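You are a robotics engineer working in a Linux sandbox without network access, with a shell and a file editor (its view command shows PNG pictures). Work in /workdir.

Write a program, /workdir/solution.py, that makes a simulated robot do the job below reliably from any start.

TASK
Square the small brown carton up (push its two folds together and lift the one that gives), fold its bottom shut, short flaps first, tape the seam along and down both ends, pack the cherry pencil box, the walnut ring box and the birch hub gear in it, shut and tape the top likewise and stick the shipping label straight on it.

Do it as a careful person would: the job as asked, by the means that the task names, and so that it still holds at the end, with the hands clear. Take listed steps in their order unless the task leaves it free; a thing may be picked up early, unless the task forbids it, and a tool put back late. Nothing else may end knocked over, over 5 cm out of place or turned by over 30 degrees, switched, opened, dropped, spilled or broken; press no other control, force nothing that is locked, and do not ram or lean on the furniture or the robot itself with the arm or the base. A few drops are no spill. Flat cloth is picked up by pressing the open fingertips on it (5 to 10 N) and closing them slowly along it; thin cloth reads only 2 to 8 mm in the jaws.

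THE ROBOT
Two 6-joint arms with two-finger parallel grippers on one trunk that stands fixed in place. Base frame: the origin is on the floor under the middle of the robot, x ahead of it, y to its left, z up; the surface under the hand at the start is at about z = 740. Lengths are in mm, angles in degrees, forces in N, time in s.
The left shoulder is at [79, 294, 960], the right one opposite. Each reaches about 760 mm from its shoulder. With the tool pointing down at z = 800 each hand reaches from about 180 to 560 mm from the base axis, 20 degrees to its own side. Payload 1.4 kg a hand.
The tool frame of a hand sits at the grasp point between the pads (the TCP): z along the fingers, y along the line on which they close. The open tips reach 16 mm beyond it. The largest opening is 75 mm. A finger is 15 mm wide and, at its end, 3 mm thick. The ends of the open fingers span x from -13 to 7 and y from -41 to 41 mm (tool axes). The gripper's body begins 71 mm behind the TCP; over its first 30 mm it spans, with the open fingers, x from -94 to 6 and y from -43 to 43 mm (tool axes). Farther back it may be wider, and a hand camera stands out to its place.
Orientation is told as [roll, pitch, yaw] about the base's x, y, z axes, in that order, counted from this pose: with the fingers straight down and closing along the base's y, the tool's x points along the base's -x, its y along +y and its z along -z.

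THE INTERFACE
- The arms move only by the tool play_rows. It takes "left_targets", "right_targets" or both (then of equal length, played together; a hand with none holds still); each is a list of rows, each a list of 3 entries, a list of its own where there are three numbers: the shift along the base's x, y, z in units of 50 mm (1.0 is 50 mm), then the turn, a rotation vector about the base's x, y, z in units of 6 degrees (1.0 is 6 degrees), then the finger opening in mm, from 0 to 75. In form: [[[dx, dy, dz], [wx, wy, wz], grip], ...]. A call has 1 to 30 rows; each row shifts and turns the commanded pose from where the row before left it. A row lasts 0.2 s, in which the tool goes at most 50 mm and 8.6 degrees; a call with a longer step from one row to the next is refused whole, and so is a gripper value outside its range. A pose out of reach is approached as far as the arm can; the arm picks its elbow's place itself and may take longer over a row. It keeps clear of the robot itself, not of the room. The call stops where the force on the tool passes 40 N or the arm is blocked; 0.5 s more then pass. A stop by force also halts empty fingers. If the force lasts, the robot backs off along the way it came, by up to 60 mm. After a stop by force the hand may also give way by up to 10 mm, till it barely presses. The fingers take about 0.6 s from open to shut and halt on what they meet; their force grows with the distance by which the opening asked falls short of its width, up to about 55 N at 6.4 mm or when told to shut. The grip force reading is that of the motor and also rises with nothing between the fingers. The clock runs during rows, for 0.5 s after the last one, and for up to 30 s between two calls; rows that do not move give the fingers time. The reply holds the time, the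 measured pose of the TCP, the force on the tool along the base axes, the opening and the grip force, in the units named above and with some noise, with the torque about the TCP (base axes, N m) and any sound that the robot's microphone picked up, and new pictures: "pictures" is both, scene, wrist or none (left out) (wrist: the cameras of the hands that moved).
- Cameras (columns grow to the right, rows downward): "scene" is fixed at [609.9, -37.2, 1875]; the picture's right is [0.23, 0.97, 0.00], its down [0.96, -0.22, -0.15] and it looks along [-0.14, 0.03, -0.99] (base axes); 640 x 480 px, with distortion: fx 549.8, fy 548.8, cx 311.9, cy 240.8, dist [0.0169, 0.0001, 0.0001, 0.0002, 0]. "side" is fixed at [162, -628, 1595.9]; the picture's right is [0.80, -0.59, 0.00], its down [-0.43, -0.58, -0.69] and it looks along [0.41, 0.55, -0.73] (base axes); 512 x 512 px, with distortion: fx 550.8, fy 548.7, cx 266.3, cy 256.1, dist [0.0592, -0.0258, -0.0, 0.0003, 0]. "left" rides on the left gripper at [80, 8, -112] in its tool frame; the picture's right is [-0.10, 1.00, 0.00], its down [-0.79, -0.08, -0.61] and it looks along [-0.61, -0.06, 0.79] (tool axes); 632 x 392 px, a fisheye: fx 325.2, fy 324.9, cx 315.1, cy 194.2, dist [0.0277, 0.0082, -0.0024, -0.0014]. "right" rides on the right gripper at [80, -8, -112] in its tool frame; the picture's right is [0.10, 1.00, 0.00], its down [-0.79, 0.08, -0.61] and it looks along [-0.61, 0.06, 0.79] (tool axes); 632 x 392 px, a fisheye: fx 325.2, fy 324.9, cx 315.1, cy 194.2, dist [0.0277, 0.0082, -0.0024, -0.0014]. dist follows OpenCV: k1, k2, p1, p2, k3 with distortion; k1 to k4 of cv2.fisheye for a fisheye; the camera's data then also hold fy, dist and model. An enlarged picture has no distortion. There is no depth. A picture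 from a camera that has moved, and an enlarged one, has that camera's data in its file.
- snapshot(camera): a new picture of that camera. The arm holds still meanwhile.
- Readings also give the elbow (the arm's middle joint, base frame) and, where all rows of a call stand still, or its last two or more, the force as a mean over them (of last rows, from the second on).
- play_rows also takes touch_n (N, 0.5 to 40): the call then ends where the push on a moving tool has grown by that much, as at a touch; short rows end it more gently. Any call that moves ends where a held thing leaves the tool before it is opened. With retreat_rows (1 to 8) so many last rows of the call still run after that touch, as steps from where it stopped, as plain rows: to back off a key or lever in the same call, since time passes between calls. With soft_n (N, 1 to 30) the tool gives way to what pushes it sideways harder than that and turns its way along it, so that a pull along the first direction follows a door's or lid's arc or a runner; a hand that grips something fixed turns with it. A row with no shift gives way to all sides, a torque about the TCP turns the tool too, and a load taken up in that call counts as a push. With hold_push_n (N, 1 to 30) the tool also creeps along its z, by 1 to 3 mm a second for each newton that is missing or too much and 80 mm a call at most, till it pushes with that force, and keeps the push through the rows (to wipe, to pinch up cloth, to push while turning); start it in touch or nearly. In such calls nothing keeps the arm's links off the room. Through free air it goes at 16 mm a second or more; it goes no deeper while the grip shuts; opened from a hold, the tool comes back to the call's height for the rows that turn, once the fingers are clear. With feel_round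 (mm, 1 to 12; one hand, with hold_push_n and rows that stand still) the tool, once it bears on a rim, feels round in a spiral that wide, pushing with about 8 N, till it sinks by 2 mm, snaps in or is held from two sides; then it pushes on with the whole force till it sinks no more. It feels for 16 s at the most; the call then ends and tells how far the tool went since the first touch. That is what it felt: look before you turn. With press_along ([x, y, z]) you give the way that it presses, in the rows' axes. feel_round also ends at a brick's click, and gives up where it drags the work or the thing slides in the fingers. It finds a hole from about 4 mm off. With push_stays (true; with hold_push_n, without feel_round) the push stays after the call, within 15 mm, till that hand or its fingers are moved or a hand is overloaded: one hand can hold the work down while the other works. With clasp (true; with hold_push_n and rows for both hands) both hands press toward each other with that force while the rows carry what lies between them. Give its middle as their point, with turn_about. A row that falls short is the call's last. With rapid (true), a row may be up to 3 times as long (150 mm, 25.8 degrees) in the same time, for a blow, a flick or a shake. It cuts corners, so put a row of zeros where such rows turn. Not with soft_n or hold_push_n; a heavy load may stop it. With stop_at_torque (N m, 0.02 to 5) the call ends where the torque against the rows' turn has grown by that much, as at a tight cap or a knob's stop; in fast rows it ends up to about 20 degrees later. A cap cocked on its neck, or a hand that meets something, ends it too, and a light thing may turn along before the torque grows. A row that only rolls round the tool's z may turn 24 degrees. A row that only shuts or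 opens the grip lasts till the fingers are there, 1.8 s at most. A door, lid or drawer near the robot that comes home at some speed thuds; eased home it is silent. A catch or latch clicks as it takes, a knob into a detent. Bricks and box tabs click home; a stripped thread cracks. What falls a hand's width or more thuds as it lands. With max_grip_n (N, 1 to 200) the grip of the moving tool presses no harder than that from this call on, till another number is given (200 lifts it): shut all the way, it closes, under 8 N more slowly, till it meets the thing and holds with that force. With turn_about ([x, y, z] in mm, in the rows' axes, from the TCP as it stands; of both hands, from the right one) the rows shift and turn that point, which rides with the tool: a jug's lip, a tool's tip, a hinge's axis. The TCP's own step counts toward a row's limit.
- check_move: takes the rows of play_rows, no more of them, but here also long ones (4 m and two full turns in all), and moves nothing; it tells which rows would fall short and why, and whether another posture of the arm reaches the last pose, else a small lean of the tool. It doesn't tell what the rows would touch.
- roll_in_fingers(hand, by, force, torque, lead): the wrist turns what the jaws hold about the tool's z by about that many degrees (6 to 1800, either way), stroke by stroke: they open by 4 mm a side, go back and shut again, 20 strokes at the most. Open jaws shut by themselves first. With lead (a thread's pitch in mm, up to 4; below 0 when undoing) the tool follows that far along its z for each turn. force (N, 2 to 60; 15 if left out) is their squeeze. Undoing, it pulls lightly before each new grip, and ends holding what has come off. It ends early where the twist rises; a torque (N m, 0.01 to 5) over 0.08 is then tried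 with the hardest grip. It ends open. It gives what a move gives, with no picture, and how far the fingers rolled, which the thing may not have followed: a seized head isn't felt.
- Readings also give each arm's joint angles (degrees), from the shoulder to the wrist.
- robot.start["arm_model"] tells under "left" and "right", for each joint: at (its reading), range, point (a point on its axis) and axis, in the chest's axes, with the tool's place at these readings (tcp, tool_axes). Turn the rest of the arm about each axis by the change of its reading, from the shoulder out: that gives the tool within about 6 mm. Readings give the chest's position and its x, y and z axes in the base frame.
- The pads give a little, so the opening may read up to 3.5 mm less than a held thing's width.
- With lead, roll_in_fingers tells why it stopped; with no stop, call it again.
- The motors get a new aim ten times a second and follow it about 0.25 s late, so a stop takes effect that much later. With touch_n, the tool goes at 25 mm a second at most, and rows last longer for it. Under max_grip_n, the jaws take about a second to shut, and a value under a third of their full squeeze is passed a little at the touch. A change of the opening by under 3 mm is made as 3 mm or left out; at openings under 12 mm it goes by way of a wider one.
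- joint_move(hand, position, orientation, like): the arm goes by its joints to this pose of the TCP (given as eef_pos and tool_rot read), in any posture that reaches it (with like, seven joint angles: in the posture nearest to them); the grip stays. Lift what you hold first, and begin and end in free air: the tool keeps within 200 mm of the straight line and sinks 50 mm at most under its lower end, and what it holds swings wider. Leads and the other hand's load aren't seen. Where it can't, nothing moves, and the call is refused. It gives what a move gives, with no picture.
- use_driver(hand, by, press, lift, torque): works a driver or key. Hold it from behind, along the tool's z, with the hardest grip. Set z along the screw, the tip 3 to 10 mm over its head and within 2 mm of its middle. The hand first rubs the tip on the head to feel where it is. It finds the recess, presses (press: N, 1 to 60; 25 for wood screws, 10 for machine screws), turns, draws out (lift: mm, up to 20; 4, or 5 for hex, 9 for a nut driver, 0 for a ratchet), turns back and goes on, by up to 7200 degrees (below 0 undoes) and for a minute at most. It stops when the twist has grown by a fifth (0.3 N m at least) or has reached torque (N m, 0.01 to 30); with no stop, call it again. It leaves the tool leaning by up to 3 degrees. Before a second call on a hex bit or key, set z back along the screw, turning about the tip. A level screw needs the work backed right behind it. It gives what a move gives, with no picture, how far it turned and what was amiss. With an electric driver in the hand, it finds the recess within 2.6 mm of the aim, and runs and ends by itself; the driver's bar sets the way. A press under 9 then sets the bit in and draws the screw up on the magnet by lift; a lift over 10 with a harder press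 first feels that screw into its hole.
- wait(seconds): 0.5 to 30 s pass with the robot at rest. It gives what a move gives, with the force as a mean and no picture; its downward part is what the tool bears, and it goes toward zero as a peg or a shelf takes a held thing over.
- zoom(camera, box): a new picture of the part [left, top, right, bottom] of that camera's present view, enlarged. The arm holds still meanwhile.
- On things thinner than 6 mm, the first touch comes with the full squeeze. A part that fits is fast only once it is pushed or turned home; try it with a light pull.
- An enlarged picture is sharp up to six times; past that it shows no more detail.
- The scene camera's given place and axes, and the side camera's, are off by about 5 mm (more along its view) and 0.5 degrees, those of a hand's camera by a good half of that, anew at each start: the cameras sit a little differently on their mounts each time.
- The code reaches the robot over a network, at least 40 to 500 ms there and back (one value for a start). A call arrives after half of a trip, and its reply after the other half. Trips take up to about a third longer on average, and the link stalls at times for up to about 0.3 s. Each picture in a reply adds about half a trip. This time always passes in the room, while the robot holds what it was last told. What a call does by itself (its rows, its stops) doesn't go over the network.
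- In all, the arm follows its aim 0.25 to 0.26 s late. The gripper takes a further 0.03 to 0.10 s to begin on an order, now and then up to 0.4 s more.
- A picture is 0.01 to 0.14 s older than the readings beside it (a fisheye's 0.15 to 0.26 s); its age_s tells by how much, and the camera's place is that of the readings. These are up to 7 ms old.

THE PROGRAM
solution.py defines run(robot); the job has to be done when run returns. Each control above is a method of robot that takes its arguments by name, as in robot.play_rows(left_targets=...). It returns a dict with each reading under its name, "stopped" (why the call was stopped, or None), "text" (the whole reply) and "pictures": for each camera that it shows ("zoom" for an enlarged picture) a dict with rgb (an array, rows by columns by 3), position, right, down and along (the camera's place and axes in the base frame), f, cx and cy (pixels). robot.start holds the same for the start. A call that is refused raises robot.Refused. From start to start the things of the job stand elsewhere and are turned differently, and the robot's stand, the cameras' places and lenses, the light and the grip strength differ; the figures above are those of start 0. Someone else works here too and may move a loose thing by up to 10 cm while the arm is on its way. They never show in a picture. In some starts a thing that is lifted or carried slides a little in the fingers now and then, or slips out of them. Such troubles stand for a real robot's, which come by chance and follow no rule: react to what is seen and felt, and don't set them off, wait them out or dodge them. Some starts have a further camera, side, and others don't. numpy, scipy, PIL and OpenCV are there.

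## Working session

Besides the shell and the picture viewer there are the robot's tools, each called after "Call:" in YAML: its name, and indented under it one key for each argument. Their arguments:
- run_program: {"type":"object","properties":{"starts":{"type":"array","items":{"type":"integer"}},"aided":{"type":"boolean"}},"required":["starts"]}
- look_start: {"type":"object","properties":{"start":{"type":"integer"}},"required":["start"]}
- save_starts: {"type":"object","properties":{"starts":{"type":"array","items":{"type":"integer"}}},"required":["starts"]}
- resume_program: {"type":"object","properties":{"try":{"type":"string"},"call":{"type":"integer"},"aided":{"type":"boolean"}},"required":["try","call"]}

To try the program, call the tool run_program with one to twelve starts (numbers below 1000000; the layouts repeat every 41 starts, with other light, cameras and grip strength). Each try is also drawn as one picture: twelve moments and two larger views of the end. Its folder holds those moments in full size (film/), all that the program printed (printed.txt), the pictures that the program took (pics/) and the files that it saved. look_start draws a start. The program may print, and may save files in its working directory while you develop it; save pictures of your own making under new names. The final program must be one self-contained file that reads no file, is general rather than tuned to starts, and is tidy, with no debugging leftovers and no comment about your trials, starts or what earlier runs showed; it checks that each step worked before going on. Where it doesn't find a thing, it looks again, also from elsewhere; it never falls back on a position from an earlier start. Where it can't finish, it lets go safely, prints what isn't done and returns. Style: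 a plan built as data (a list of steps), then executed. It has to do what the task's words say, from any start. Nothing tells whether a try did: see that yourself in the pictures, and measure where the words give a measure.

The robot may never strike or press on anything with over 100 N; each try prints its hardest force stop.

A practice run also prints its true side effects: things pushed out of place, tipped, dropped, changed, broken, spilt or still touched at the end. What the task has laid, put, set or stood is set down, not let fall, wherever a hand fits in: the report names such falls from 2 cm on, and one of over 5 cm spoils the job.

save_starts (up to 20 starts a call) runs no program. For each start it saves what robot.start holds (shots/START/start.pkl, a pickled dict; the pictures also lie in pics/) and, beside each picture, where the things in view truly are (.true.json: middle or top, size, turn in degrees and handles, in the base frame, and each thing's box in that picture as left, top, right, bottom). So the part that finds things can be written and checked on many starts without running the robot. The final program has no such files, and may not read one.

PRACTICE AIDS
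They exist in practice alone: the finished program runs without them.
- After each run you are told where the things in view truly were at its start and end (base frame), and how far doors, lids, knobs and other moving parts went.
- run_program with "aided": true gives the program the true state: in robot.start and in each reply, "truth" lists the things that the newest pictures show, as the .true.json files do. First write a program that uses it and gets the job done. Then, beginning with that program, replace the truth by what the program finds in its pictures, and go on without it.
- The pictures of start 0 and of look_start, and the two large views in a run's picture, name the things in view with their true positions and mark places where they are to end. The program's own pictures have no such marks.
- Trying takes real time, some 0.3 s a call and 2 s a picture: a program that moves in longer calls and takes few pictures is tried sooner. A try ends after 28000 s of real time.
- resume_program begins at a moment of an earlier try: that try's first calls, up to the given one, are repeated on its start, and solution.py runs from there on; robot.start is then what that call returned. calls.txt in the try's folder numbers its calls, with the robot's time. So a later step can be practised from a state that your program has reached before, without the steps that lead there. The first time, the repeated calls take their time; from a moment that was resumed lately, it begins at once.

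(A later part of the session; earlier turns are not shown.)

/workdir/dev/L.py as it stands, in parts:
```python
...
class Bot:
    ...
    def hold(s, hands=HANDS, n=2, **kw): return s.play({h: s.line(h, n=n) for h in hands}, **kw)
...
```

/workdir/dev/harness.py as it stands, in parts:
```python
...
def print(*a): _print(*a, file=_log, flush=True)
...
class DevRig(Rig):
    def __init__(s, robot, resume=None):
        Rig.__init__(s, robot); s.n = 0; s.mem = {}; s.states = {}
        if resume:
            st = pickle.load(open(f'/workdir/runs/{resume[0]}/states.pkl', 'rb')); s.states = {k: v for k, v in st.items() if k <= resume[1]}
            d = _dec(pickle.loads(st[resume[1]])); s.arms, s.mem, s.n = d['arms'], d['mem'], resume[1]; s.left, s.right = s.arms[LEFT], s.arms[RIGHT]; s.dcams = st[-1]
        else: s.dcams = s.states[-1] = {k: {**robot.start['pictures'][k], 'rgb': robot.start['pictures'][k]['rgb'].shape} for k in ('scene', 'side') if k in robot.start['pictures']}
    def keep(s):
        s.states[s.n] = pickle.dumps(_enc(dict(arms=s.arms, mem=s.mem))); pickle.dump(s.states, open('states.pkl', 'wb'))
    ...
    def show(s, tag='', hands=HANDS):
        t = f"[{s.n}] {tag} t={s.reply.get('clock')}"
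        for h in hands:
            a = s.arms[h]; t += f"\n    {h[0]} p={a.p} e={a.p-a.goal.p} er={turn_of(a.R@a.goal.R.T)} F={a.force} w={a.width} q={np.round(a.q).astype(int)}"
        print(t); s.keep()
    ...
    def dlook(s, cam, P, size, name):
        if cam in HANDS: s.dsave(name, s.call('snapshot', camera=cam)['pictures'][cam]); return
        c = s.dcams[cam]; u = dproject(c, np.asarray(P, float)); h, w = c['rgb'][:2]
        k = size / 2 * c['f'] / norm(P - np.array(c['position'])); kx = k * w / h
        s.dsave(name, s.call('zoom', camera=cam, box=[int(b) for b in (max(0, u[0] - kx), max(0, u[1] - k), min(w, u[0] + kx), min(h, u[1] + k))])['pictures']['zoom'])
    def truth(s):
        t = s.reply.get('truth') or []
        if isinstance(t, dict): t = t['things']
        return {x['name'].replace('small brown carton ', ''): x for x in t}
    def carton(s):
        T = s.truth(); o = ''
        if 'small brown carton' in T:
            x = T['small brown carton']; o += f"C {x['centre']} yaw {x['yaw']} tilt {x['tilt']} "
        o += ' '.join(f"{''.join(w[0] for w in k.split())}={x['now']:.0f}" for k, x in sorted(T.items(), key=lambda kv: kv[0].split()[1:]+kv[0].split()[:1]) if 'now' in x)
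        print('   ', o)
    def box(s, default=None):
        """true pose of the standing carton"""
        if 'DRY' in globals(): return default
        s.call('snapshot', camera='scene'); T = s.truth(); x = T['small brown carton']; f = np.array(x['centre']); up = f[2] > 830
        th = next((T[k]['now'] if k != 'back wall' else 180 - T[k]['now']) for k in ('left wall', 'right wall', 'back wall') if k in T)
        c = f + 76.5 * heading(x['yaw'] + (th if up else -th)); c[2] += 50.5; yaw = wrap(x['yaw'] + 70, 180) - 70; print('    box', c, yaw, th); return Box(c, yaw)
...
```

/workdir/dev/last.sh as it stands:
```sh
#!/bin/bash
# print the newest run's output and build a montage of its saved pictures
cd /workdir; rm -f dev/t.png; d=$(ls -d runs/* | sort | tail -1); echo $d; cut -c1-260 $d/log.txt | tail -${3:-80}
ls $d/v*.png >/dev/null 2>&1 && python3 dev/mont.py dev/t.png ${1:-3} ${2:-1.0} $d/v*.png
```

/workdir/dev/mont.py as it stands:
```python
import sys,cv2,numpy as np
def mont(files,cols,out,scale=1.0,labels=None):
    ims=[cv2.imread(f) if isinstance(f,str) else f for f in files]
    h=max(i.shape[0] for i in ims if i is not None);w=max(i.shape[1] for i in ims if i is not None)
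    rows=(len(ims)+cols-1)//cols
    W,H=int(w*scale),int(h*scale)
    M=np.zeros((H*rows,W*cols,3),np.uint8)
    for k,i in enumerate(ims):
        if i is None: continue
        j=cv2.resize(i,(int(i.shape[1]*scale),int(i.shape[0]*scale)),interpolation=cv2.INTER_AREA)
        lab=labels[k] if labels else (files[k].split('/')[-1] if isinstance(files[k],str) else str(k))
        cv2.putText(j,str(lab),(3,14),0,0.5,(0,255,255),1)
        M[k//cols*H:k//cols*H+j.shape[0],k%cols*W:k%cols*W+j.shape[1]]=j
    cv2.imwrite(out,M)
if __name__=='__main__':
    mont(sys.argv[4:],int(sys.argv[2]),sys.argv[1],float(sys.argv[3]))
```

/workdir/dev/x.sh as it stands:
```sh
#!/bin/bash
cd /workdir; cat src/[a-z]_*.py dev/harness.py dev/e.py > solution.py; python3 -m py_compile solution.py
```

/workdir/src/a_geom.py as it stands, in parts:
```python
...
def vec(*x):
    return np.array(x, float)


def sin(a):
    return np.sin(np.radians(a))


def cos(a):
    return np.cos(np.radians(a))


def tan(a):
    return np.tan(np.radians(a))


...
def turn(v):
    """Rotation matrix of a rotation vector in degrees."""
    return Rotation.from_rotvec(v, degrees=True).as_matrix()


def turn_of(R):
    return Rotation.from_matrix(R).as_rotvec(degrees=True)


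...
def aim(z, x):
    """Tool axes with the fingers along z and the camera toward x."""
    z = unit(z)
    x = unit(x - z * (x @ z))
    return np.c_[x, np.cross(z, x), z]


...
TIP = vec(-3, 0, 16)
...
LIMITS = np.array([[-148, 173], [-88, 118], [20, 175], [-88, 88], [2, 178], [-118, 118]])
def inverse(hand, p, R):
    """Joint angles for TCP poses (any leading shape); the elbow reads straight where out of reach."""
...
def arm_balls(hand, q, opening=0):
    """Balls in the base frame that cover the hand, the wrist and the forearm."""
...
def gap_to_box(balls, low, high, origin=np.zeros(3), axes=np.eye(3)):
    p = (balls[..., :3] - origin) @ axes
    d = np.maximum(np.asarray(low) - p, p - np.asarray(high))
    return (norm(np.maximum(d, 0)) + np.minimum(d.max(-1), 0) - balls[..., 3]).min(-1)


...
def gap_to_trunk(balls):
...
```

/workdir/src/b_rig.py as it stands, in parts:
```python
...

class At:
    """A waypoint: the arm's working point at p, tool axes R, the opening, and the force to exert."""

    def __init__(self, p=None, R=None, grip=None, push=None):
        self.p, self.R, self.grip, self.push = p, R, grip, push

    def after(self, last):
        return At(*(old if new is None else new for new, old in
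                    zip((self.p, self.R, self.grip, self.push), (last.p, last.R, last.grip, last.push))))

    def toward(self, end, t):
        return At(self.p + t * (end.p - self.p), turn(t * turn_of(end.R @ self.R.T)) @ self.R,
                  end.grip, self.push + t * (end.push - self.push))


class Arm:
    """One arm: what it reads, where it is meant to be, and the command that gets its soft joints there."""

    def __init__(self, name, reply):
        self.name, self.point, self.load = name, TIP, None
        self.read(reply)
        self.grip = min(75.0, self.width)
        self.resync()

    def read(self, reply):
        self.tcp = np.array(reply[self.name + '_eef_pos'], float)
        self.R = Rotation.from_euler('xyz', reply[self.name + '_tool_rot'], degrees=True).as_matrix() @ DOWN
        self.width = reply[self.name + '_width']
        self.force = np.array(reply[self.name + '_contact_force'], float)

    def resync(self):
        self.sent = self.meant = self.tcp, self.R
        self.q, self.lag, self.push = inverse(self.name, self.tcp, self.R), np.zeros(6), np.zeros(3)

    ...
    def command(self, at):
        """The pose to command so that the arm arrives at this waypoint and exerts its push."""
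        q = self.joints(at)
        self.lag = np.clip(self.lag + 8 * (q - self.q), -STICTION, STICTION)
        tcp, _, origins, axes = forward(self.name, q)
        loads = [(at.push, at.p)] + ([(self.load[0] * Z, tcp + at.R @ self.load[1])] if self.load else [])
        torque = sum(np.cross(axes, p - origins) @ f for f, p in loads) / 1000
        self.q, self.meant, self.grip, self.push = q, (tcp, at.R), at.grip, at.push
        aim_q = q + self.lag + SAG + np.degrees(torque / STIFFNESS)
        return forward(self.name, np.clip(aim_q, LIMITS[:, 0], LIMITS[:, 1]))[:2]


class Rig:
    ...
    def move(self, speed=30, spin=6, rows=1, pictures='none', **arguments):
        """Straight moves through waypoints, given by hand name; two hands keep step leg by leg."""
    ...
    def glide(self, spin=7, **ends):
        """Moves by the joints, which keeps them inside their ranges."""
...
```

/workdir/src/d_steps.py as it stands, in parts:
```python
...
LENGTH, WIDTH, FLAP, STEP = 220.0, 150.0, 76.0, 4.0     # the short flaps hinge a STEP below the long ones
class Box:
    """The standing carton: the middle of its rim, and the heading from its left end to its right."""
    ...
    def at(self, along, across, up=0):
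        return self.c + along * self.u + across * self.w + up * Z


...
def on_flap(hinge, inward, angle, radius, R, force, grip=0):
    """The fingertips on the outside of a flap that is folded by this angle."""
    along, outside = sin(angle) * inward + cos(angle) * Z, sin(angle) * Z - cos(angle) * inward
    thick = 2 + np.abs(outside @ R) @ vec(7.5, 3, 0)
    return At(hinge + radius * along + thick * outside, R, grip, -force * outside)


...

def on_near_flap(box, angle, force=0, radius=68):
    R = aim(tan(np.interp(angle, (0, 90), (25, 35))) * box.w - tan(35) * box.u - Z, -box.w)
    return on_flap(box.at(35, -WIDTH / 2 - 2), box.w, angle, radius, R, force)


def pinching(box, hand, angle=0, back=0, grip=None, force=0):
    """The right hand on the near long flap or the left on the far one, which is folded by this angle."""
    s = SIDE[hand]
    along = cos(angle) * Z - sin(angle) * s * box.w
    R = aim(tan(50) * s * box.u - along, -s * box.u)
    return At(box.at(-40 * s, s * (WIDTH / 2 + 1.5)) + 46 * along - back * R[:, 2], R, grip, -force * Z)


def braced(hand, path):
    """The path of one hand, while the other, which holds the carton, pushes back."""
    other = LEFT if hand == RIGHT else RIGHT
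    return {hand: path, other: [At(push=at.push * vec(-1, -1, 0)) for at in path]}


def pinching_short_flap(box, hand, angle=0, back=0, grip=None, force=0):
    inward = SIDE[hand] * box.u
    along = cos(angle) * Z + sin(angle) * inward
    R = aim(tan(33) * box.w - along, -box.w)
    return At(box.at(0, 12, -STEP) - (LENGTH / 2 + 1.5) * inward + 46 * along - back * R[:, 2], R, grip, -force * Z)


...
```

Call:
resume_program:
  try: "041_start22"
  call: 86
  aided: true

```text
start 22: the program ran to its end; ended at 156 s after 11 calls; force stops 0; side effects: order carton back bottom is still touched; order carton front bottom is still touched; picture: runs/042_start22/film.png
truly, at the start (base frame, mm): small brown carton middle [445.0, 52.0, 742.0], turned -90.0 degrees; cherry pencil box middle [417.0, 385.0, 757.0], turned -13.0 degrees; small brown carton inside top [400.0, 52.0, 818.0], turned -90.0 degrees; walnut ring box middle [461.0, 268.0, 760.0], turned 17.0 degrees; birch hub gear middle [591.0, 228.0, 754.0], turned -50.0 degrees; shipping label middle [590.0, -333.0, 815.0], turned -90.0 degrees; small brown carton back bottom flap middle [356.0, -98.0, 751.0], turned to 0.0 degrees (shut 90.0, open 0.0); small brown carton right bottom flap middle [360.0, -133.0, 744.0], turned to -0.0 degrees (shut 90.0, open 0.0); small brown carton front bottom flap middle [356.0, 52.0, 742.0], turned to 0.0 degrees (shut 90.0, open 0.0); small brown carton back wall middle [445.0, -98.0, 751.0], turned to 178.0 degrees (shut 90.0, open 0.0); small brown carton left bottom flap middle [360.0, 87.0, 748.0], turned to 0.0 degrees (shut 90.0, open 0.0); small brown carton right wall middle [445.0, -133.0, 744.0], turned to 2.0 degrees (shut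 90.0, open 0.0); small brown carton left wall middle [445.0, 87.0, 748.0], turned to 2.0 degrees (shut 90.0, open 0.0); small brown carton back top flap middle [534.0, -98.0, 751.0], turned to 0.0 degrees (shut 90.0, open 0.0); small brown carton right top flap middle [530.0, -133.0, 744.0], turned to -0.0 degrees (shut 90.0, open 0.0); small brown carton front top flap middle [534.0, 52.0, 742.0], turned to 0.0 degrees (shut 90.0, open 0.0)
truly, at the end (base frame, mm): small brown carton middle [382.0, 32.0, 863.0], turned -57.0 degrees; cherry pencil box middle [417.0, 385.0, 757.0], turned -13.0 degrees; small brown carton inside top [446.0, 73.0, 909.0], turned -57.0 degrees; walnut ring box middle [461.0, 268.0, 760.0], turned 17.0 degrees; birch hub gear middle [591.0, 228.0, 754.0], turned -50.0 degrees; shipping label middle [590.0, -333.0, 815.0], turned -90.0 degrees; small brown carton front bottom flap middle [389.0, 36.0, 951.0], turned to 14.9 degrees (shut 90.0, open 0.0); small brown carton left bottom flap middle [406.0, 132.0, 913.0], turned to 87.4 degrees (shut 90.0, open 0.0); small brown carton back bottom flap middle [490.0, 94.0, 943.0], turned to 45.8 degrees (shut 90.0, open 0.0); small brown carton right bottom flap middle [488.0, 9.0, 913.0], turned to 88.5 degrees (shut 90.0, open 0.0); small brown carton left wall middle [388.0, 165.0, 865.0], turned to 87.7 degrees (shut 90.0, open 0.0); small brown carton back wall middle [514.0, 110.0, 866.0], turned to 92.3 degrees (shut 90.0, open 0.0); small brown carton right wall middle [508.0, -23.0, 865.0], turned to 87.7 degrees (shut 90.0, open 0.0); small brown carton front top flap middle [373.0, 26.0, 776.0], turned to -18.4 degrees (shut 90.0, open 0.0); small brown carton left top flap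 middle [389.0, 167.0, 780.0], turned to -1.2 degrees (shut 90.0, open 0.0); small brown carton back top flap middle [512.0, 109.0, 778.0], turned to 5.6 degrees (shut 90.0, open 0.0)
truly, parts that move: small brown carton back bottom flap turns from 90 (shut) to 0 (open) degrees: 0 at the start, -11.7 to 46.7 on the way, 45.8 at the end; small brown carton right bottom flap turns from 90 (shut) to 0 (open) degrees: -0 at the start, -0 to 97.1 on the way, 88.5 at the end; small brown carton front bottom flap turns from 90 (shut) to 0 (open) degrees: 0 at the start, -1.4 to 14.9 on the way, 14.9 at the end; small brown carton back wall turns from 90 (shut) to 0 (open) degrees: 178 at the start, 87.6 to 178 on the way, 92.3 at the end; small brown carton left bottom flap turns from 90 (shut) to 0 (open) degrees: 0 at the start, 0 to 87.4 on the way, 87.4 at the end; small brown carton right wall turns from 90 (shut) to 0 (open) degrees: 2 at the start, 2 to 92.4 on the way, 87.7 at the end; small brown carton left wall turns from 90 (shut) to 0 (open) degrees: 2 at the start, 2 to 92.4 on the way, 87.7 at the end; small brown carton back top flap turns from 90 (shut) to 0 (open) degrees: 0 at the start, -1.1 to 5.6 on the way, 5.6 at the end
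```

```bash
cd /workdir; dev/last.sh 3 0.7
```

```text
runs/042_start22
[87] 48 t=141.1
    l p=[438.8  91.9 966.9] e=[ 5.5 -6.9 19.6] er=[-2.4 -2.7 -1. ] F=[-4.   3.3  7.9] w=2.8 q=[ 32  -6 144 -23  88 -56]
    r p=[427.9  -8.6 916.5] e=[ 3.8 -4.  -0.7] er=[-0.5 -0.8 -0.3] F=[4.5 2.8 3.5] w=0.0 q=[ 31  32  77  58  57 -84]
    C [348.0, 16.0, 866.0] yaw -69.0 tilt 90 bbf=46 fbf=-1 lbf=87 rbf=97 ftf=-1 ltf=-1 rtf=1 bw=92 lw=88 rw=88
[89] off t=142.5
    l p=[440.8  92.2 966.7] e=[ 7.4 -6.5 19.4] er=[-2.2 -3.3 -0.8] F=[-1.4  1.1  6.9] w=2.8 q=[ 32  -6 144 -23  88 -56]
    r p=[424.2  -3.7 927.8] e=[ 0.1  0.9 -1.4] er=[-0.  -0.2  0.1] F=[ 1.  -0.8 -2.3] w=0.0 q=[ 31  32  75  60  57 -84]
    C [349.0, 16.0, 866.0] yaw -69.0 tilt 90 bbf=46 fbf=-1 lbf=87 rbf=88 ftf=-1 ltf=-1 rtf=1 bw=92 lw=88 rw=88
[92] near t=149.0
    l p=[440.9  92.3 966.5] e=[ 7.5 -6.4 19.2] er=[-2.  -3.4 -0.8] F=[-1.3  2.2  6.2] w=2.8 q=[ 32  -6 144 -23  88 -56]
    r p=[329.4 -31.6 977.9] e=[-3.6 -3.6 -5. ] er=[-0.7  0.8  1.2] F=[-0.1 -0.1  2.2] w=0.0 q=[ 29   6 103  43  60  20]
    C [350.0, 16.0, 866.0] yaw -69.0 tilt 90 bbf=47 fbf=-1 lbf=87 rbf=88 btf=3 ftf=-1 ltf=-1 bw=92 lw=88 rw=88
[94] 45 t=152.3
    l p=[444.3 101.6 966.2] e=[10.9  2.8 19. ] er=[-2.4 -3.2  3.2] F=[3.9 5.  7. ] w=2.5 q=[ 32  -6 144 -23  88 -56]
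    r p=[388.3  -7.1 982. ] e=[-6.5 -6.6 13.1] er=[-0.1  0.6  0.2] F=[-10.6  -8.2  10. ] w=0.0 q=[29 17 94 37 61 21]
    C [363.0, 22.0, 866.0] yaw -63.0 tilt 90 bbf=47 fbf=9 lbf=87 rbf=89 btf=3 ftf=-4 ltf=-1 bw=92 lw=88 rw=88
[96] 92 t=155.2
    l p=[453.2 120.5 966.7] e=[19.8 21.8 19.4] er=[-2.3 -3.4  7.4] F=[4.2 6.5 5.9] w=2.8 q=[ 32  -6 144 -23  88 -56]
    r p=[402.8   7.9 939.7] e=[-14.4  -1.5  18.6] er=[0.9 1.3 2.3] F=[-7.2 -7.7 18. ] w=0.0 q=[ 29  21 101  21  63  24]
    C [382.0, 32.0, 863.0] yaw -57.0 tilt 89 bbf=46 fbf=15 lbf=87 rbf=88 btf=6 ftf=-18 ltf=-1 bw=92 lw=88 rw=88
```

View /workdir/dev/t.png

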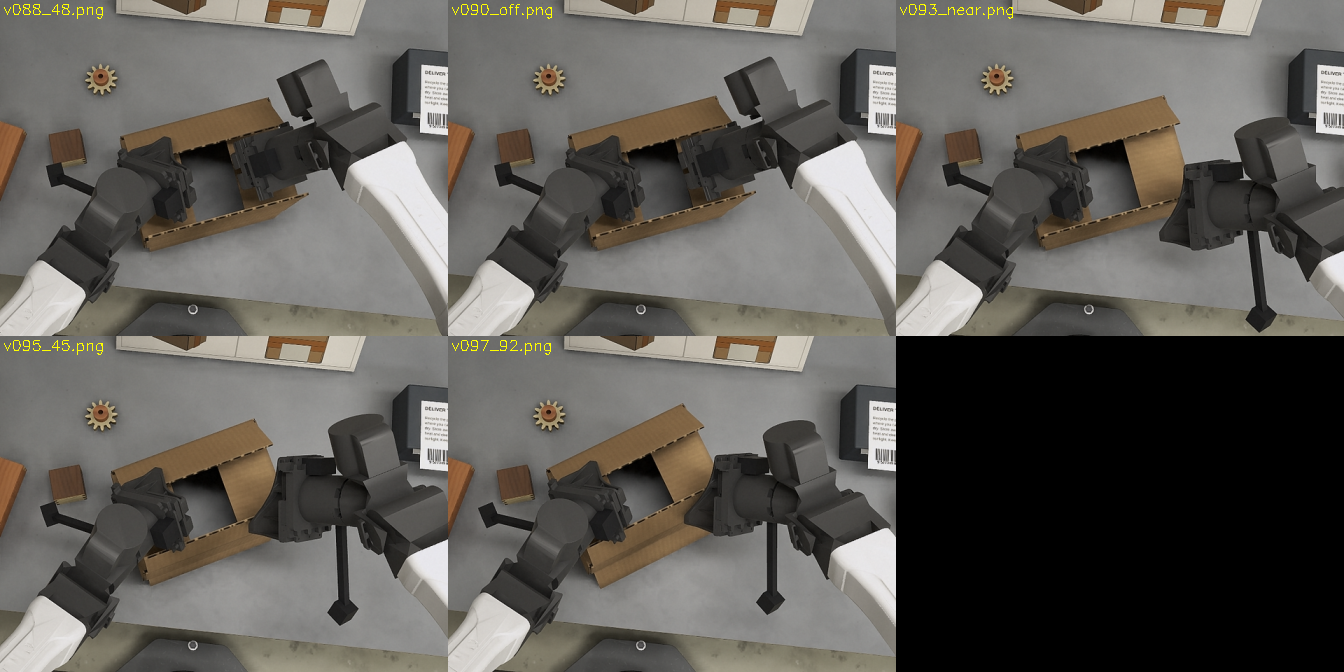

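```bash
cd /workdir; cat > dev/e.py <<'EOF'
def exp(robot):
    b = DevRig(robot,('042_start22',94)); L,R_=b.left,b.right
    print(list(b.dcams))
    b.dlook(LEFT,None,0,'l'); b.dlook(RIGHT,None,0,'r'); b.dlook('scene',vec(400,40,950),260,'s')
    if 'side' in b.dcams: b.dlook('side',vec(400,40,950),300,'side')
    for k,x in b.truth().items(): print(k,{a:v for a,v in x.items() if a not in('name','box')})
EOF
dev/x.sh
```

```text
(no output)
```

Call:
resume_program:
  try: "042_start22"
  call: 94
  aided: true

```text
start 22: the program ran to its end; ended at 154 s after 4 calls; force stops 0; side effects: order carton back bottom is still touched; order carton front bottom is still touched; picture: runs/043_start22/film.png
truly, at the start (base frame, mm): small brown carton middle [445.0, 52.0, 742.0], turned -90.0 degrees; cherry pencil box middle [417.0, 385.0, 757.0], turned -13.0 degrees; small brown carton inside top [400.0, 52.0, 818.0], turned -90.0 degrees; walnut ring box middle [461.0, 268.0, 760.0], turned 17.0 degrees; birch hub gear middle [591.0, 228.0, 754.0], turned -50.0 degrees; shipping label middle [590.0, -333.0, 815.0], turned -90.0 degrees; small brown carton back bottom flap middle [356.0, -98.0, 751.0], turned to 0.0 degrees (shut 90.0, open 0.0); small brown carton right bottom flap middle [360.0, -133.0, 744.0], turned to -0.0 degrees (shut 90.0, open 0.0); small brown carton front bottom flap middle [356.0, 52.0, 742.0], turned to 0.0 degrees (shut 90.0, open 0.0); small brown carton back wall middle [445.0, -98.0, 751.0], turned to 178.0 degrees (shut 90.0, open 0.0); small brown carton left bottom flap middle [360.0, 87.0, 748.0], turned to 0.0 degrees (shut 90.0, open 0.0); small brown carton right wall middle [445.0, -133.0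, 744.0], turned to 2.0 degrees (shut 90.0, open 0.0); small brown carton left wall middle [445.0, 87.0, 748.0], turned to 2.0 degrees (shut 90.0, open 0.0); small brown carton back top flap middle [534.0, -98.0, 751.0], turned to 0.0 degrees (shut 90.0, open 0.0); small brown carton right top flap middle [530.0, -133.0, 744.0], turned to -0.0 degrees (shut 90.0, open 0.0); small brown carton front top flap middle [534.0, 52.0, 742.0], turned to 0.0 degrees (shut 90.0, open 0.0)
truly, at the end (base frame, mm): small brown carton middle [363.0, 22.0, 866.0], turned -63.0 degrees; cherry pencil box middle [417.0, 385.0, 757.0], turned -13.0 degrees; small brown carton inside top [432.0, 56.0, 911.0], turned -63.0 degrees; walnut ring box middle [461.0, 268.0, 760.0], turned 17.0 degrees; birch hub gear middle [591.0, 228.0, 754.0], turned -50.0 degrees; shipping label middle [590.0, -333.0, 815.0], turned -90.0 degrees; small brown carton left bottom flap middle [398.0, 119.0, 915.0], turned to 87.1 degrees (shut 90.0, open 0.0); small brown carton front bottom flap middle [368.0, 24.0, 955.0], turned to 8.8 degrees (shut 90.0, open 0.0); small brown carton back bottom flap middle [478.0, 73.0, 943.0], turned to 46.7 degrees (shut 90.0, open 0.0); small brown carton left wall middle [383.0, 153.0, 866.0], turned to 87.6 degrees (shut 90.0, open 0.0); small brown carton back wall middle [503.0, 85.0, 866.0], turned to 92.4 degrees (shut 90.0, open 0.0); small brown carton right bottom flap middle [467.0, -12.0, 914.0], turned to 88.6 degrees (shut 90.0, open 0.0); small brown carton right wall middle [483.0, -46.0, 866.0], turned to 87.6 degrees (shut 90.0, open 0.0); small brown carton left top flap middle [382.0, 154.0, 781.0], turned to -1.2 degrees (shut 90.0, open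 0.0); small brown carton back top flap middle [501.0, 84.0, 778.0], turned to 3.3 degrees (shut 90.0, open 0.0); small brown carton front top flap middle [361.0, 20.0, 778.0], turned to -4.2 degrees (shut 90.0, open 0.0)
truly, parts that move: small brown carton back bottom flap turns from 90 (shut) to 0 (open) degrees: 0 at the start, 0 to 46.7 on the way, 46.7 at the end; small brown carton right bottom flap turns from 90 (shut) to 0 (open) degrees: -0 at the start, -0 to 97.1 on the way, 88.6 at the end; small brown carton front bottom flap turns from 90 (shut) to 0 (open) degrees: 0 at the start, -1.4 to 8.8 on the way, 8.8 at the end; small brown carton back wall turns from 90 (shut) to 0 (open) degrees: 178 at the start, 89 to 178 on the way, 92.4 at the end; small brown carton left bottom flap turns from 90 (shut) to 0 (open) degrees: 0 at the start, 0 to 87.1 on the way, 87.1 at the end; small brown carton right wall turns from 90 (shut) to 0 (open) degrees: 2 at the start, 2 to 91 on the way, 87.6 at the end; small brown carton left wall turns from 90 (shut) to 0 (open) degrees: 2 at the start, 2 to 91 on the way, 87.6 at the end; small brown carton back top flap turns from 90 (shut) to 0 (open) degrees: 0 at the start, 0 to 3.3 on the way, 3.3 at the end
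```

```bash
cd /workdir; dev/last.sh 2 1.0
```

```text
runs/043_start22
['scene', 'side']
small brown carton {'centre': [363.0, 22.0, 866.0], 'size': [220.0, 101.0, 4.0], 'yaw': -63.0, 'tilt': 90, 'foot_top_z': [816.0, 917.0]}
cherry pencil box {'centre': [417.0, 385.0, 757.0], 'size': [150.0, 48.0, 34.0], 'yaw': -13.0, 'tilt': 0, 'foot_top_z': [740.0, 774.0]}
inside {'top': [431.0, 56.0, 911.0], 'size': [208.0, 138.0], 'yaw': -63.0}
walnut ring box {'centre': [461.0, 268.0, 760.0], 'size': [52.0, 52.0, 40.0], 'yaw': 17.0, 'tilt': 0, 'foot_top_z': [740.0, 780.0]}
birch hub gear {'centre': [591.0, 228.0, 754.0], 'size': [55.0, 55.0, 28.0], 'yaw': -50.0, 'tilt': 0, 'foot_top_z': [740.0, 768.0]}
shipping label {'centre': [590.0, -333.0, 815.0], 'size': [76.0, 114.0, 0.0], 'yaw': -90.0, 'tilt': 0, 'foot_top_z': [814.0, 816.0]}
left bottom flap {'centre': [398.0, 119.0, 915.0], 'handles': [[433.0, 102.0, 917.0]], 'moves': 'turns', 'axis': [0.91, 0.41, 0.0], 'pivot': [383.0, 153.0, 913.0], 'now': 87.1, 'shut_open': [90.0, 0.0]}
front bottom flap {'centre': [368.0, 24.0, 955.0], 'handles': [[356.0, 58.0, 984.0]], 'moves': 'turns', 'axis': [-0.45, 0.89, 0.0], 'pivot': [363.0, 22.0, 917.0], 'now': 8.8, 'shut_open': [90.0, 0.0]}
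back bottom flap {'centre': [478.0, 73.0, 943.0], 'handles': [[475.0, 31.0, 964.0]], 'moves': 'turns', 'axis': [0.45, -0.89, 0.0], 'pivot': [503.0, 85.0, 917.0], 'now': 46.7, 'shut_open': [90.0, 0.0]}
left wall {'centre': [383.0, 153.0, 866.0], 'moves': 'turns', 'axis': [0.0, 0.0, 1.0], 'pivot': [452.0, 183.0, 866.0], 'now': 87.6, 'shut_open': [90.0, 0.0]}
back wall {'centre': [503.0, 85.0, 866.0], 'moves': 'turns', 'axis': [0.0, 0.0, 1.0], 'pivot': [551.0, -14.0, 866.0], 'now': 92.4, 'shut_open': [90.0, 0.0]}
right bottom flap {'centre': [467.0, -12.0, 914.0], 'handles': [[433.0, 6.0, 915.0]], 'moves': 'turns', 'axis': [-0.91, -0.41, 0.0], 'pivot': [483.0, -46.0, 913.0], 'now': 88.6, 'shut_open': [90.0, 0.0]}
right wall {'centre': [483.0, -46.0, 866.0], 'moves': 'turns', 'axis': [0.0, 0.0, 1.0], 'pivot': [414.0, -76.0, 866.0], 'now': 87.6, 'shut_open': [90.0, 0.0]}
left top flap {'centre': [382.0, 154.0, 781.0], 'handles': [[382.0, 155.0, 752.0]], 'moves': 'turns', 'axis': [-0.91, -0.41, 0.0], 'pivot': [383.0, 153.0, 820.0], 'now': -1.2, 'shut_open': [90.0, 0.0]}
back top flap {'centre': [501.0, 84.0, 778.0], 'handles': [[500.0, 84.0, 748.0]], 'moves': 'turns', 'axis': [-0.45, 0.89, 0.0], 'pivot': [503.0, 85.0, 816.0], 'now': 3.2, 'shut_open': [90.0, 0.0]}
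front top flap {'centre': [361.0, 20.0, 778.0], 'handles': [[359.0, 19.0, 748.0]], 'moves': 'turns', 'axis': [0.45, -0.89, 0.0], 'pivot': [363.0, 22.0, 816.0], 'now': -4.2, 'shut_open': [90.0, 0.0]}
```

View /workdir/dev/t.png

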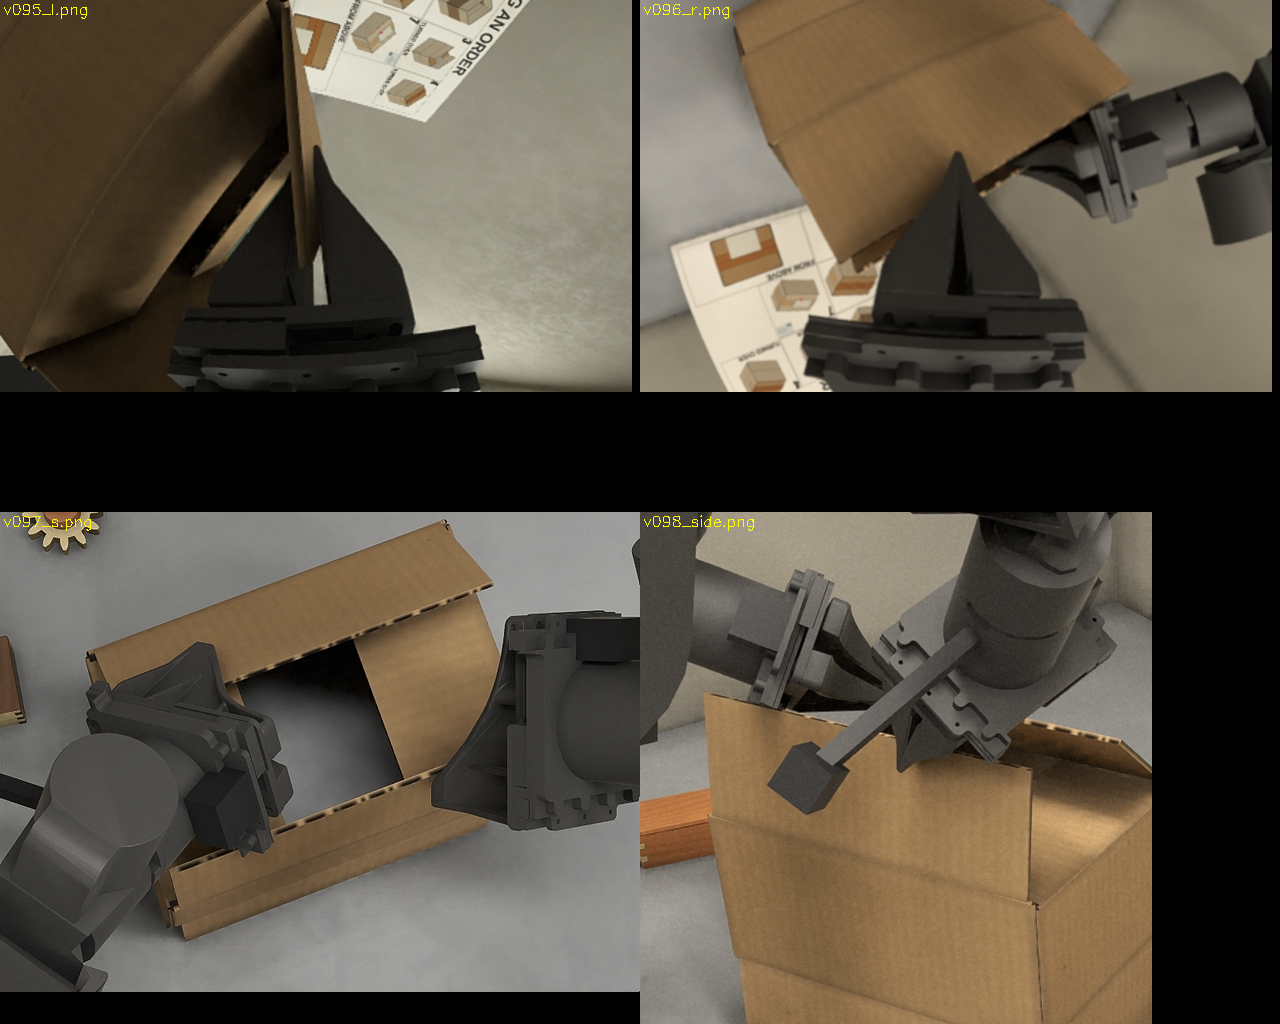

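```bash
cd /workdir
cat > dev/s6.py <<'EOF'
exec(open('/workdir/src/a_geom.py').read()); exec(open('/workdir/src/b_rig.py').read()); exec(open('/workdir/src/d_steps.py').read())
np.set_printoptions(precision=0,suppress=True,linewidth=200)
def pin(box,angle,lam,cam,back=0,u=-82,r=54):
    along=cos(angle)*Z-sin(angle)*box.w
    R=aim(sin(lam)*box.u-cos(lam)*along,cam*along)
    return At(box.at(u,WIDTH/2+1.5)+r*along-back*R[:,2],R)
for h in (917,844):
  for yaw in (-62,-72,-82):
    B=Box(vec(420,15,h),yaw); ax=np.c_[B.u,B.w,Z]
    for lam in (60,70,80,90):
        o=f'h{h} yaw{yaw} lam{lam}: '
        for cam in (-1,1):
            ats=[pin(B,0,lam,cam,50)]+[pin(B,a,lam,cam) for a in range(0,81,10)]
            q=np.array([inverse(LEFT,a.p-a.R@TIP,a.R) for a in ats]); bl=arm_balls(LEFT,q,3)
            m=np.minimum(q-LIMITS[:,0],LIMITS[:,1]-q).min(0)
            body=gap_to_box(bl[:,4:],(-112,-78,-177),(112,78,0),B.c,ax).min()
            near=min(gap_to_box(bl[-1:],(-110,-2,0),(110,2,76),B.at(0,-76.5),ax@turn(-a*X)).min() for a in range(0,91,10))
            o+=f' | cam{cam} lee={m.min():.0f}(J{m.argmin()+1}) body={body:.0f} near={near:.0f} trunk={gap_to_trunk(bl).min():.0f} table={(bl[...,2]-bl[...,3]).min()-740:.0f}'
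        print(o)
EOF
python3 dev/s6.py
```

```text
h917 yaw-62 lam60:  | cam-1 lee=-5(J4) body=-7 near=-9 trunk=36 table=152 | cam1 lee=-23(J6) body=-0 near=2 trunk=40 table=139
h917 yaw-62 lam70:  | cam-1 lee=-10(J4) body=-4 near=-3 trunk=29 table=149 | cam1 lee=-32(J6) body=1 near=8 trunk=56 table=135
h917 yaw-62 lam80:  | cam-1 lee=-14(J4) body=-1 near=2 trunk=33 table=146 | cam1 lee=-45(J6) body=2 near=13 trunk=68 table=132
h917 yaw-62 lam90:  | cam-1 lee=-16(J4) body=1 near=7 trunk=47 table=123 | cam1 lee=-62(J6) body=1 near=17 trunk=83 table=124
h917 yaw-72 lam60:  | cam-1 lee=-3(J4) body=-7 near=-9 trunk=42 table=152 | cam1 lee=-8(J6) body=-0 near=2 trunk=71 table=139
h917 yaw-72 lam70:  | cam-1 lee=-6(J4) body=-4 near=-3 trunk=47 table=149 | cam1 lee=-17(J6) body=1 near=8 trunk=85 table=135
h917 yaw-72 lam80:  | cam-1 lee=-7(J4) body=-1 near=2 trunk=61 table=146 | cam1 lee=-35(J6) body=2 near=13 trunk=105 table=132
h917 yaw-72 lam90:  | cam-1 lee=-9(J4) body=1 near=7 trunk=72 table=123 | cam1 lee=-62(J6) body=1 near=17 trunk=128 table=124
h917 yaw-82 lam60:  | cam-1 lee=1(J4) body=-7 near=-9 trunk=62 table=152 | cam1 lee=7(J4) body=-0 near=2 trunk=102 table=139
h917 yaw-82 lam70:  | cam-1 lee=1(J4) body=-4 near=-3 trunk=76 table=149 | cam1 lee=2(J6) body=1 near=8 trunk=122 table=135
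h917 yaw-82 lam80:  | cam-1 lee=1(J4) body=-1 near=2 trunk=90 table=146 | cam1 lee=-15(J6) body=2 near=13 trunk=139 table=132
h917 yaw-82 lam90:  | cam-1 lee=-1(J4) body=1 near=7 trunk=106 table=123 | cam1 lee=-62(J6) body=1 near=17 trunk=155 table=124
h844 yaw-62 lam60:  | cam-1 lee=-31(J4) body=-7 near=-9 trunk=-15 table=79 | cam1 lee=-32(J4) body=-0 near=2 trunk=-6 table=66
h844 yaw-62 lam70:  | cam-1 lee=-36(J4) body=-4 near=-3 trunk=-19 table=76 | cam1 lee=-32(J6) body=1 near=8 trunk=12 table=62
h844 yaw-62 lam80:  | cam-1 lee=-38(J4) body=-1 near=2 trunk=-15 table=73 | cam1 lee=-45(J6) body=2 near=13 trunk=38 table=59
h844 yaw-62 lam90:  | cam-1 lee=-37(J4) body=1 near=7 trunk=-0 table=50 | cam1 lee=-62(J6) body=1 near=17 trunk=56 table=51
h844 yaw-72 lam60:  | cam-1 lee=-29(J4) body=-7 near=-9 trunk=-5 table=79 | cam1 lee=-22(J4) body=-0 near=2 trunk=29 table=66
h844 yaw-72 lam70:  | cam-1 lee=-30(J4) body=-4 near=-3 trunk=1 table=76 | cam1 lee=-17(J6) body=1 near=8 trunk=54 table=62
h844 yaw-72 lam80:  | cam-1 lee=-28(J4) body=-1 near=2 trunk=16 table=73 | cam1 lee=-35(J6) body=2 near=13 trunk=83 table=59
h844 yaw-72 lam90:  | cam-1 lee=-27(J4) body=1 near=7 trunk=39 table=50 | cam1 lee=-62(J6) body=1 near=17 trunk=109 table=51
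h844 yaw-82 lam60:  | cam-1 lee=-22(J4) body=-7 near=-9 trunk=18 table=79 | cam1 lee=-10(J4) body=-0 near=2 trunk=71 table=66
h844 yaw-82 lam70:  | cam-1 lee=-20(J4) body=-4 near=-3 trunk=33 table=76 | cam1 lee=-5(J4) body=1 near=8 trunk=99 table=62
h844 yaw-82 lam80:  | cam-1 lee=-17(J4) body=-1 near=2 trunk=56 table=73 | cam1 lee=-15(J6) body=2 near=13 trunk=124 table=59
h844 yaw-82 lam90:  | cam-1 lee=-16(J4) body=1 near=7 trunk=82 table=50 | cam1 lee=-62(J6) body=1 near=17 trunk=143 table=51
```

```bash
cd /workdir; cat > dev/s6.py <<'EOF'
exec(open('/workdir/src/a_geom.py').read()); exec(open('/workdir/src/b_rig.py').read()); exec(open('/workdir/src/d_steps.py').read())
np.set_printoptions(precision=0,suppress=True,linewidth=200)
def pin(box,angle,lam,cam,back=0,u=-82,r=50):
    along=cos(angle)*Z-sin(angle)*box.w
    R=aim(sin(lam)*box.u-cos(lam)*along,cam*along)
    return At(box.at(u,WIDTH/2+1.5)+r*along-back*R[:,2],R)
def rail(at):
    return np.array([[*(at.p+at.R@(vec(x,y,z)-TIP)),0] for x in np.linspace(-94,6,8) for y in (-43,0,43) for z in (-71,-101)])
for roll in (42,50):
 for lam in (30,40,50,60):
  for u in (-70,-90):
   for cam in (-1,1):
    o=f'roll{roll} lam{lam} u{u} cam{cam}: '
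    for h in (917,844):
      for yaw in (-62,-72,-82):
        B=Box(vec(420,15,h),yaw); ax=np.c_[B.u,B.w,Z]
        ats=[pin(B,0,lam,cam,60,u)]+[pin(B,a,lam,cam,0,u) for a in np.linspace(0,roll,6)]
        q=np.array([inverse(LEFT,a.p-a.R@TIP,a.R) for a in ats]); bl=arm_balls(LEFT,q,3)
        m=np.minimum(q-LIMITS[:,0],LIMITS[:,1]-q).min(0)
        o+=f' {m.min():3.0f}(J{m.argmin()+1})'
    allb=np.vstack([bl[-1],rail(ats[-1])])
    body=gap_to_box(allb[4:],(-112,-78,-177),(112,78,0),B.c,ax).min()
    near=min(gap_to_box(allb,(-110,-2,0),(110,2,76),B.at(0,-76.5),ax@turn(-a*X)).min() for a in range(0,91,10))
    print(o,f'body={body:.0f} near={near:.0f} trunk={gap_to_trunk(bl).min():.0f}')
EOF
python3 dev/s6.py
```

```text
roll42 lam30 u-70 cam-1:   22(J4)  14(J4)   1(J4)  39(J4)  31(J4)  22(J4) body=49 near=1 trunk=119
roll42 lam30 u-70 cam1:  -17(J6)  -6(J6)   5(J6) -17(J6)  -6(J6)   5(J6) body=42 near=2 trunk=109
roll42 lam30 u-90 cam-1:   22(J4)  14(J4)   2(J4)  38(J3)  31(J4)  21(J4) body=49 near=5 trunk=113
roll42 lam30 u-90 cam1:  -15(J6)  -3(J6)   8(J6) -15(J6)  -3(J6)   8(J6) body=43 near=16 trunk=103
roll42 lam40 u-70 cam-1:   35(J4)  26(J4)  13(J4)  33(J3)  34(J3)  31(J4) body=46 near=2 trunk=110
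roll42 lam40 u-70 cam1:  -17(J6)  -5(J6)   7(J6) -17(J6)  -5(J6)   7(J6) body=37 near=9 trunk=111
roll42 lam40 u-90 cam-1:   34(J4)  25(J4)  12(J4)  29(J3)  31(J3)  29(J4) body=46 near=9 trunk=103
roll42 lam40 u-90 cam1:  -14(J6)  -2(J6)  10(J6) -14(J6)  -2(J6)  10(J6) body=40 near=19 trunk=107
roll42 lam50 u-70 cam-1:   34(J3)  37(J3)  22(J4)  26(J3)  29(J3)  34(J3) body=43 near=5 trunk=104
roll42 lam50 u-70 cam1:  -20(J6)  -7(J6)   7(J6) -20(J6)  -7(J6)   7(J6) body=32 near=16 trunk=120
roll42 lam50 u-90 cam-1:   31(J3)  34(J3)  19(J4)  22(J3)  26(J3)  32(J3) body=43 near=13 trunk=98
roll42 lam50 u-90 cam1:  -17(J6)  -3(J6)  11(J6) -17(J6)  -3(J6)  11(J6) body=36 near=23 trunk=117
roll42 lam60 u-70 cam-1:   28(J3)  32(J3)  30(J5)  20(J3)  25(J3)  30(J5) body=38 near=10 trunk=105
roll42 lam60 u-70 cam1:  -25(J6) -11(J6)   5(J6) -25(J6) -11(J6)   5(J6) body=27 near=19 trunk=132
roll42 lam60 u-90 cam-1:   25(J3)  30(J3)  26(J4)  17(J3)  23(J3)  29(J5) body=40 near=19 trunk=100
roll42 lam60 u-90 cam1:  -21(J6)  -7(J6)  10(J6) -21(J6)  -7(J6)  10(J6) body=33 near=27 trunk=130
roll50 lam30 u-70 cam-1:   22(J4)  14(J4)   1(J4)  37(J3)  31(J4)  22(J4) body=38 near=-11 trunk=105
roll50 lam30 u-70 cam1:  -17(J6)  -6(J6)   6(J6) -17(J6)  -6(J6)   6(J6) body=32 near=-4 trunk=95
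roll50 lam30 u-90 cam-1:   22(J4)  14(J4)   2(J4)  33(J3)  31(J3)  21(J4) body=38 near=-11 trunk=97
roll50 lam30 u-90 cam1:  -15(J6)  -3(J6)   8(J6) -15(J6)  -3(J6)   8(J6) body=33 near=5 trunk=90
roll50 lam40 u-70 cam-1:   35(J4)  26(J4)  13(J4)  29(J3)  28(J3)  30(J3) body=36 near=-13 trunk=95
roll50 lam40 u-70 cam1:  -17(J6)  -5(J6)   7(J6) -17(J6)  -5(J6)   7(J6) body=29 near=2 trunk=101
roll50 lam40 u-90 cam-1:   33(J3)  25(J4)  12(J4)  24(J3)  24(J3)  27(J3) body=36 near=-2 trunk=88
roll50 lam40 u-90 cam1:  -14(J6)  -2(J6)  10(J6) -14(J6)  -2(J6)  10(J6) body=31 near=10 trunk=96
roll50 lam50 u-70 cam-1:   29(J3)  30(J3)  22(J4)  22(J3)  23(J3)  27(J3) body=33 near=-5 trunk=92
roll50 lam50 u-70 cam1:  -20(J6)  -7(J6)   7(J6) -20(J6)  -7(J6)   7(J6) body=24 near=7 trunk=112
roll50 lam50 u-90 cam-1:   25(J3)  27(J3)  19(J4)  18(J3)  20(J3)  25(J3) body=34 near=-1 trunk=86
roll50 lam50 u-90 cam1:  -17(J6)  -3(J6)  11(J6) -17(J6)  -3(J6)  11(J6) body=29 near=16 trunk=108
roll50 lam60 u-70 cam-1:   23(J3)  26(J3)  30(J5)  17(J3)  21(J3)  27(J3) body=29 near=-2 trunk=95
roll50 lam60 u-70 cam1:  -25(J6) -11(J6)   5(J6) -25(J6) -11(J6)   5(J6) body=19 near=11 trunk=127
roll50 lam60 u-90 cam-1:   19(J3)  24(J3)  26(J4)  13(J3)  18(J3)  25(J3) body=31 near=7 trunk=90
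roll50 lam60 u-90 cam1:  -21(J6)  -7(J6)  10(J6) -21(J6)  -7(J6)  10(J6) body=26 near=21 trunk=124
```

```bash
cd /workdir; python3 - <<'EOF'
import re
s=open('src/b_rig.py').read()
old=s[s.index('class At:'):s.index('class Arm:')]
new='''class At:
    """A waypoint: the arm's working point at p, tool axes R, the opening, and the force and moment to exert."""

    def __init__(self, p=None, R=None, grip=None, push=None, twist=(0, 0, 0)):
        self.p, self.R, self.grip = p, R, grip
        self.push = push if push is None or len(push) == 6 else np.r_[push, twist]

    def after(self, last):
        return At(*(old if new is None else new for new, old in
                    zip((self.p, self.R, self.grip, self.push), (last.p, last.R, last.grip, last.push))))

    def toward(self, end, t):
        return At(self.p + t * (end.p - self.p), turn(t * turn_of(end.R @ self.R.T)) @ self.R,
                  end.grip, self.push + t * (end.push - self.push))


'''
s=s.replace(old,new)
s=s.replace("loads = [(at.push, at.p)]","loads = [(at.push[:3], at.p)]").replace("for f, p in loads) / 1000","for f, p in loads) / 1000 + axes @ at.push[3:]")
open('src/b_rig.py','w').write(s)
s=open('src/d_steps.py').read()
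old=s[s.index('def on_near_flap'):s.index('def pinching_short_flap')]
new='''def on_near_flap(box, angle, force=0, radius=68):
    R = aim(tan(np.interp(angle, (0, 90), (25, 35))) * box.w - tan(35) * box.u - Z, -box.w)
    return on_flap(box.at(0, -WIDTH / 2 - 2), box.w, angle, radius, R, force)


def pinching_far_flap(box, angle=0, back=0, grip=None, moment=0):
    along = cos(angle) * Z - sin(angle) * box.w
    R = aim(tan(60) * box.u - along, -along)
    return At(box.at(-83, WIDTH / 2 + 1.5) + 48 * along - back * R[:, 2], R, grip, -4 * moment * Z, moment * box.u)


def braced(path, hold):
    """The right hand's path, while the left, which holds the carton as given, pushes back."""
    level = vec(1, 1, 0)
    return {RIGHT: path, LEFT: [At(hold.p, hold.R, None, hold.push[:3] - at.push[:3] * level,
                                   hold.push[3:] - np.cross(at.p - hold.p, at.push[:3]) * Z / 1000) for at in path]}


'''
s=s.replace(old,new); open('src/d_steps.py','w').write(s)
s=open('dev/harness.py').read()
s=s.replace("s.dcams = st[-1]\n","s.dcams = st[-1]\n            for a in s.arms.values(): a.push = np.r_[a.push, np.zeros(6)][:6]\n",1)
open('dev/harness.py','w').write(s)
EOF
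sed -i 's/self.q, self.lag, self.push = inverse(self.name, self.tcp, self.R), np.zeros(6), np.zeros(3)/self.q, self.lag, self.push = inverse(self.name, self.tcp, self.R), np.zeros(6), np.zeros(6)/' src/b_rig.py
cat > dev/e.py <<'EOF'
def exp(robot):
    b = DevRig(robot,('040_start22',73)); L,R_=b.left,b.right
    def see(n,cam='scene'): b.show(n); b.dlook(cam,vec(420,30,913),420,n); b.carton()
    def wr(n,h=LEFT): b.show(n,[h]); b.dlook(h,None,0,n); b.carton()
    B=Box(vec(409.5,46,916.5),-66); P=pinching_far_flap
    p=P(B,-5,60,50); b.glide(left=[At(p.p+60*Z,p.R,50)]); b.move(left=p); b.move(15,left=P(B,-5)); b.move(rows=4,left=At(grip=0)); wr('pinch')
    b.move(8,4,left=[P(B,a,moment=m) for a,m in ((8,.12),(20,.2),(32,.25),(44,.3))]); see('44'); hold=L.goal
    g=R_.goal; b.move(10,right=At(g.p+12*Z,push=0*Z));  b.move(right=At(g.p+100*Z+20*B.u))
    n=on_near_flap(B,-15,0,120); b.move(right=[n,on_near_flap(B,-12,0,70)]); 
    b.move(8,**braced([on_near_flap(B,a,f) for a,f in ((0,1),(12,3),(25,5),(45,6))],hold)); see('45'); see('45s','side')
    b.move(8,**braced([on_near_flap(B,a,f) for a,f in ((60,6),(75,6),(92,8))],hold)); see('92')
EOF
dev/x.sh; python3 dev/dry.py
```

```text
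line 6: l n=10 lee=31(J4) trunk=132 table=282 dq=5 | arms=85
line 6: l n=2 lee=31(J5) trunk=133 table=225 dq=7 | arms=173
line 6: l n=4 lee=32(J5) trunk=134 table=196 dq=5 | arms=134
line 6: l n=4 lee=35(J5) trunk=135 table=196 dq=0 | arms=148
line 7: l n=13 lee=22(J3) trunk=60 table=191 dq=5 | arms=127
line 8: r n=2 lee=28(J4) trunk=150 table=182 dq=1 | arms=127
line 8: r n=4 lee=3(J4) trunk=150 table=210 dq=9 | arms=134
line 9: r n=19 lee=6(J4) trunk=132 table=240 dq=7 | arms=120
line 10: l n=11 lee=22(J3) trunk=60 table=191 dq=0 | r n=11 lee=47(J4) trunk=135 table=226 dq=2 | arms=104
line 11: l n=9 lee=22(J3) trunk=60 table=191 dq=0 | r n=9 lee=55(J4) trunk=140 table=178 dq=2 | arms=93
```

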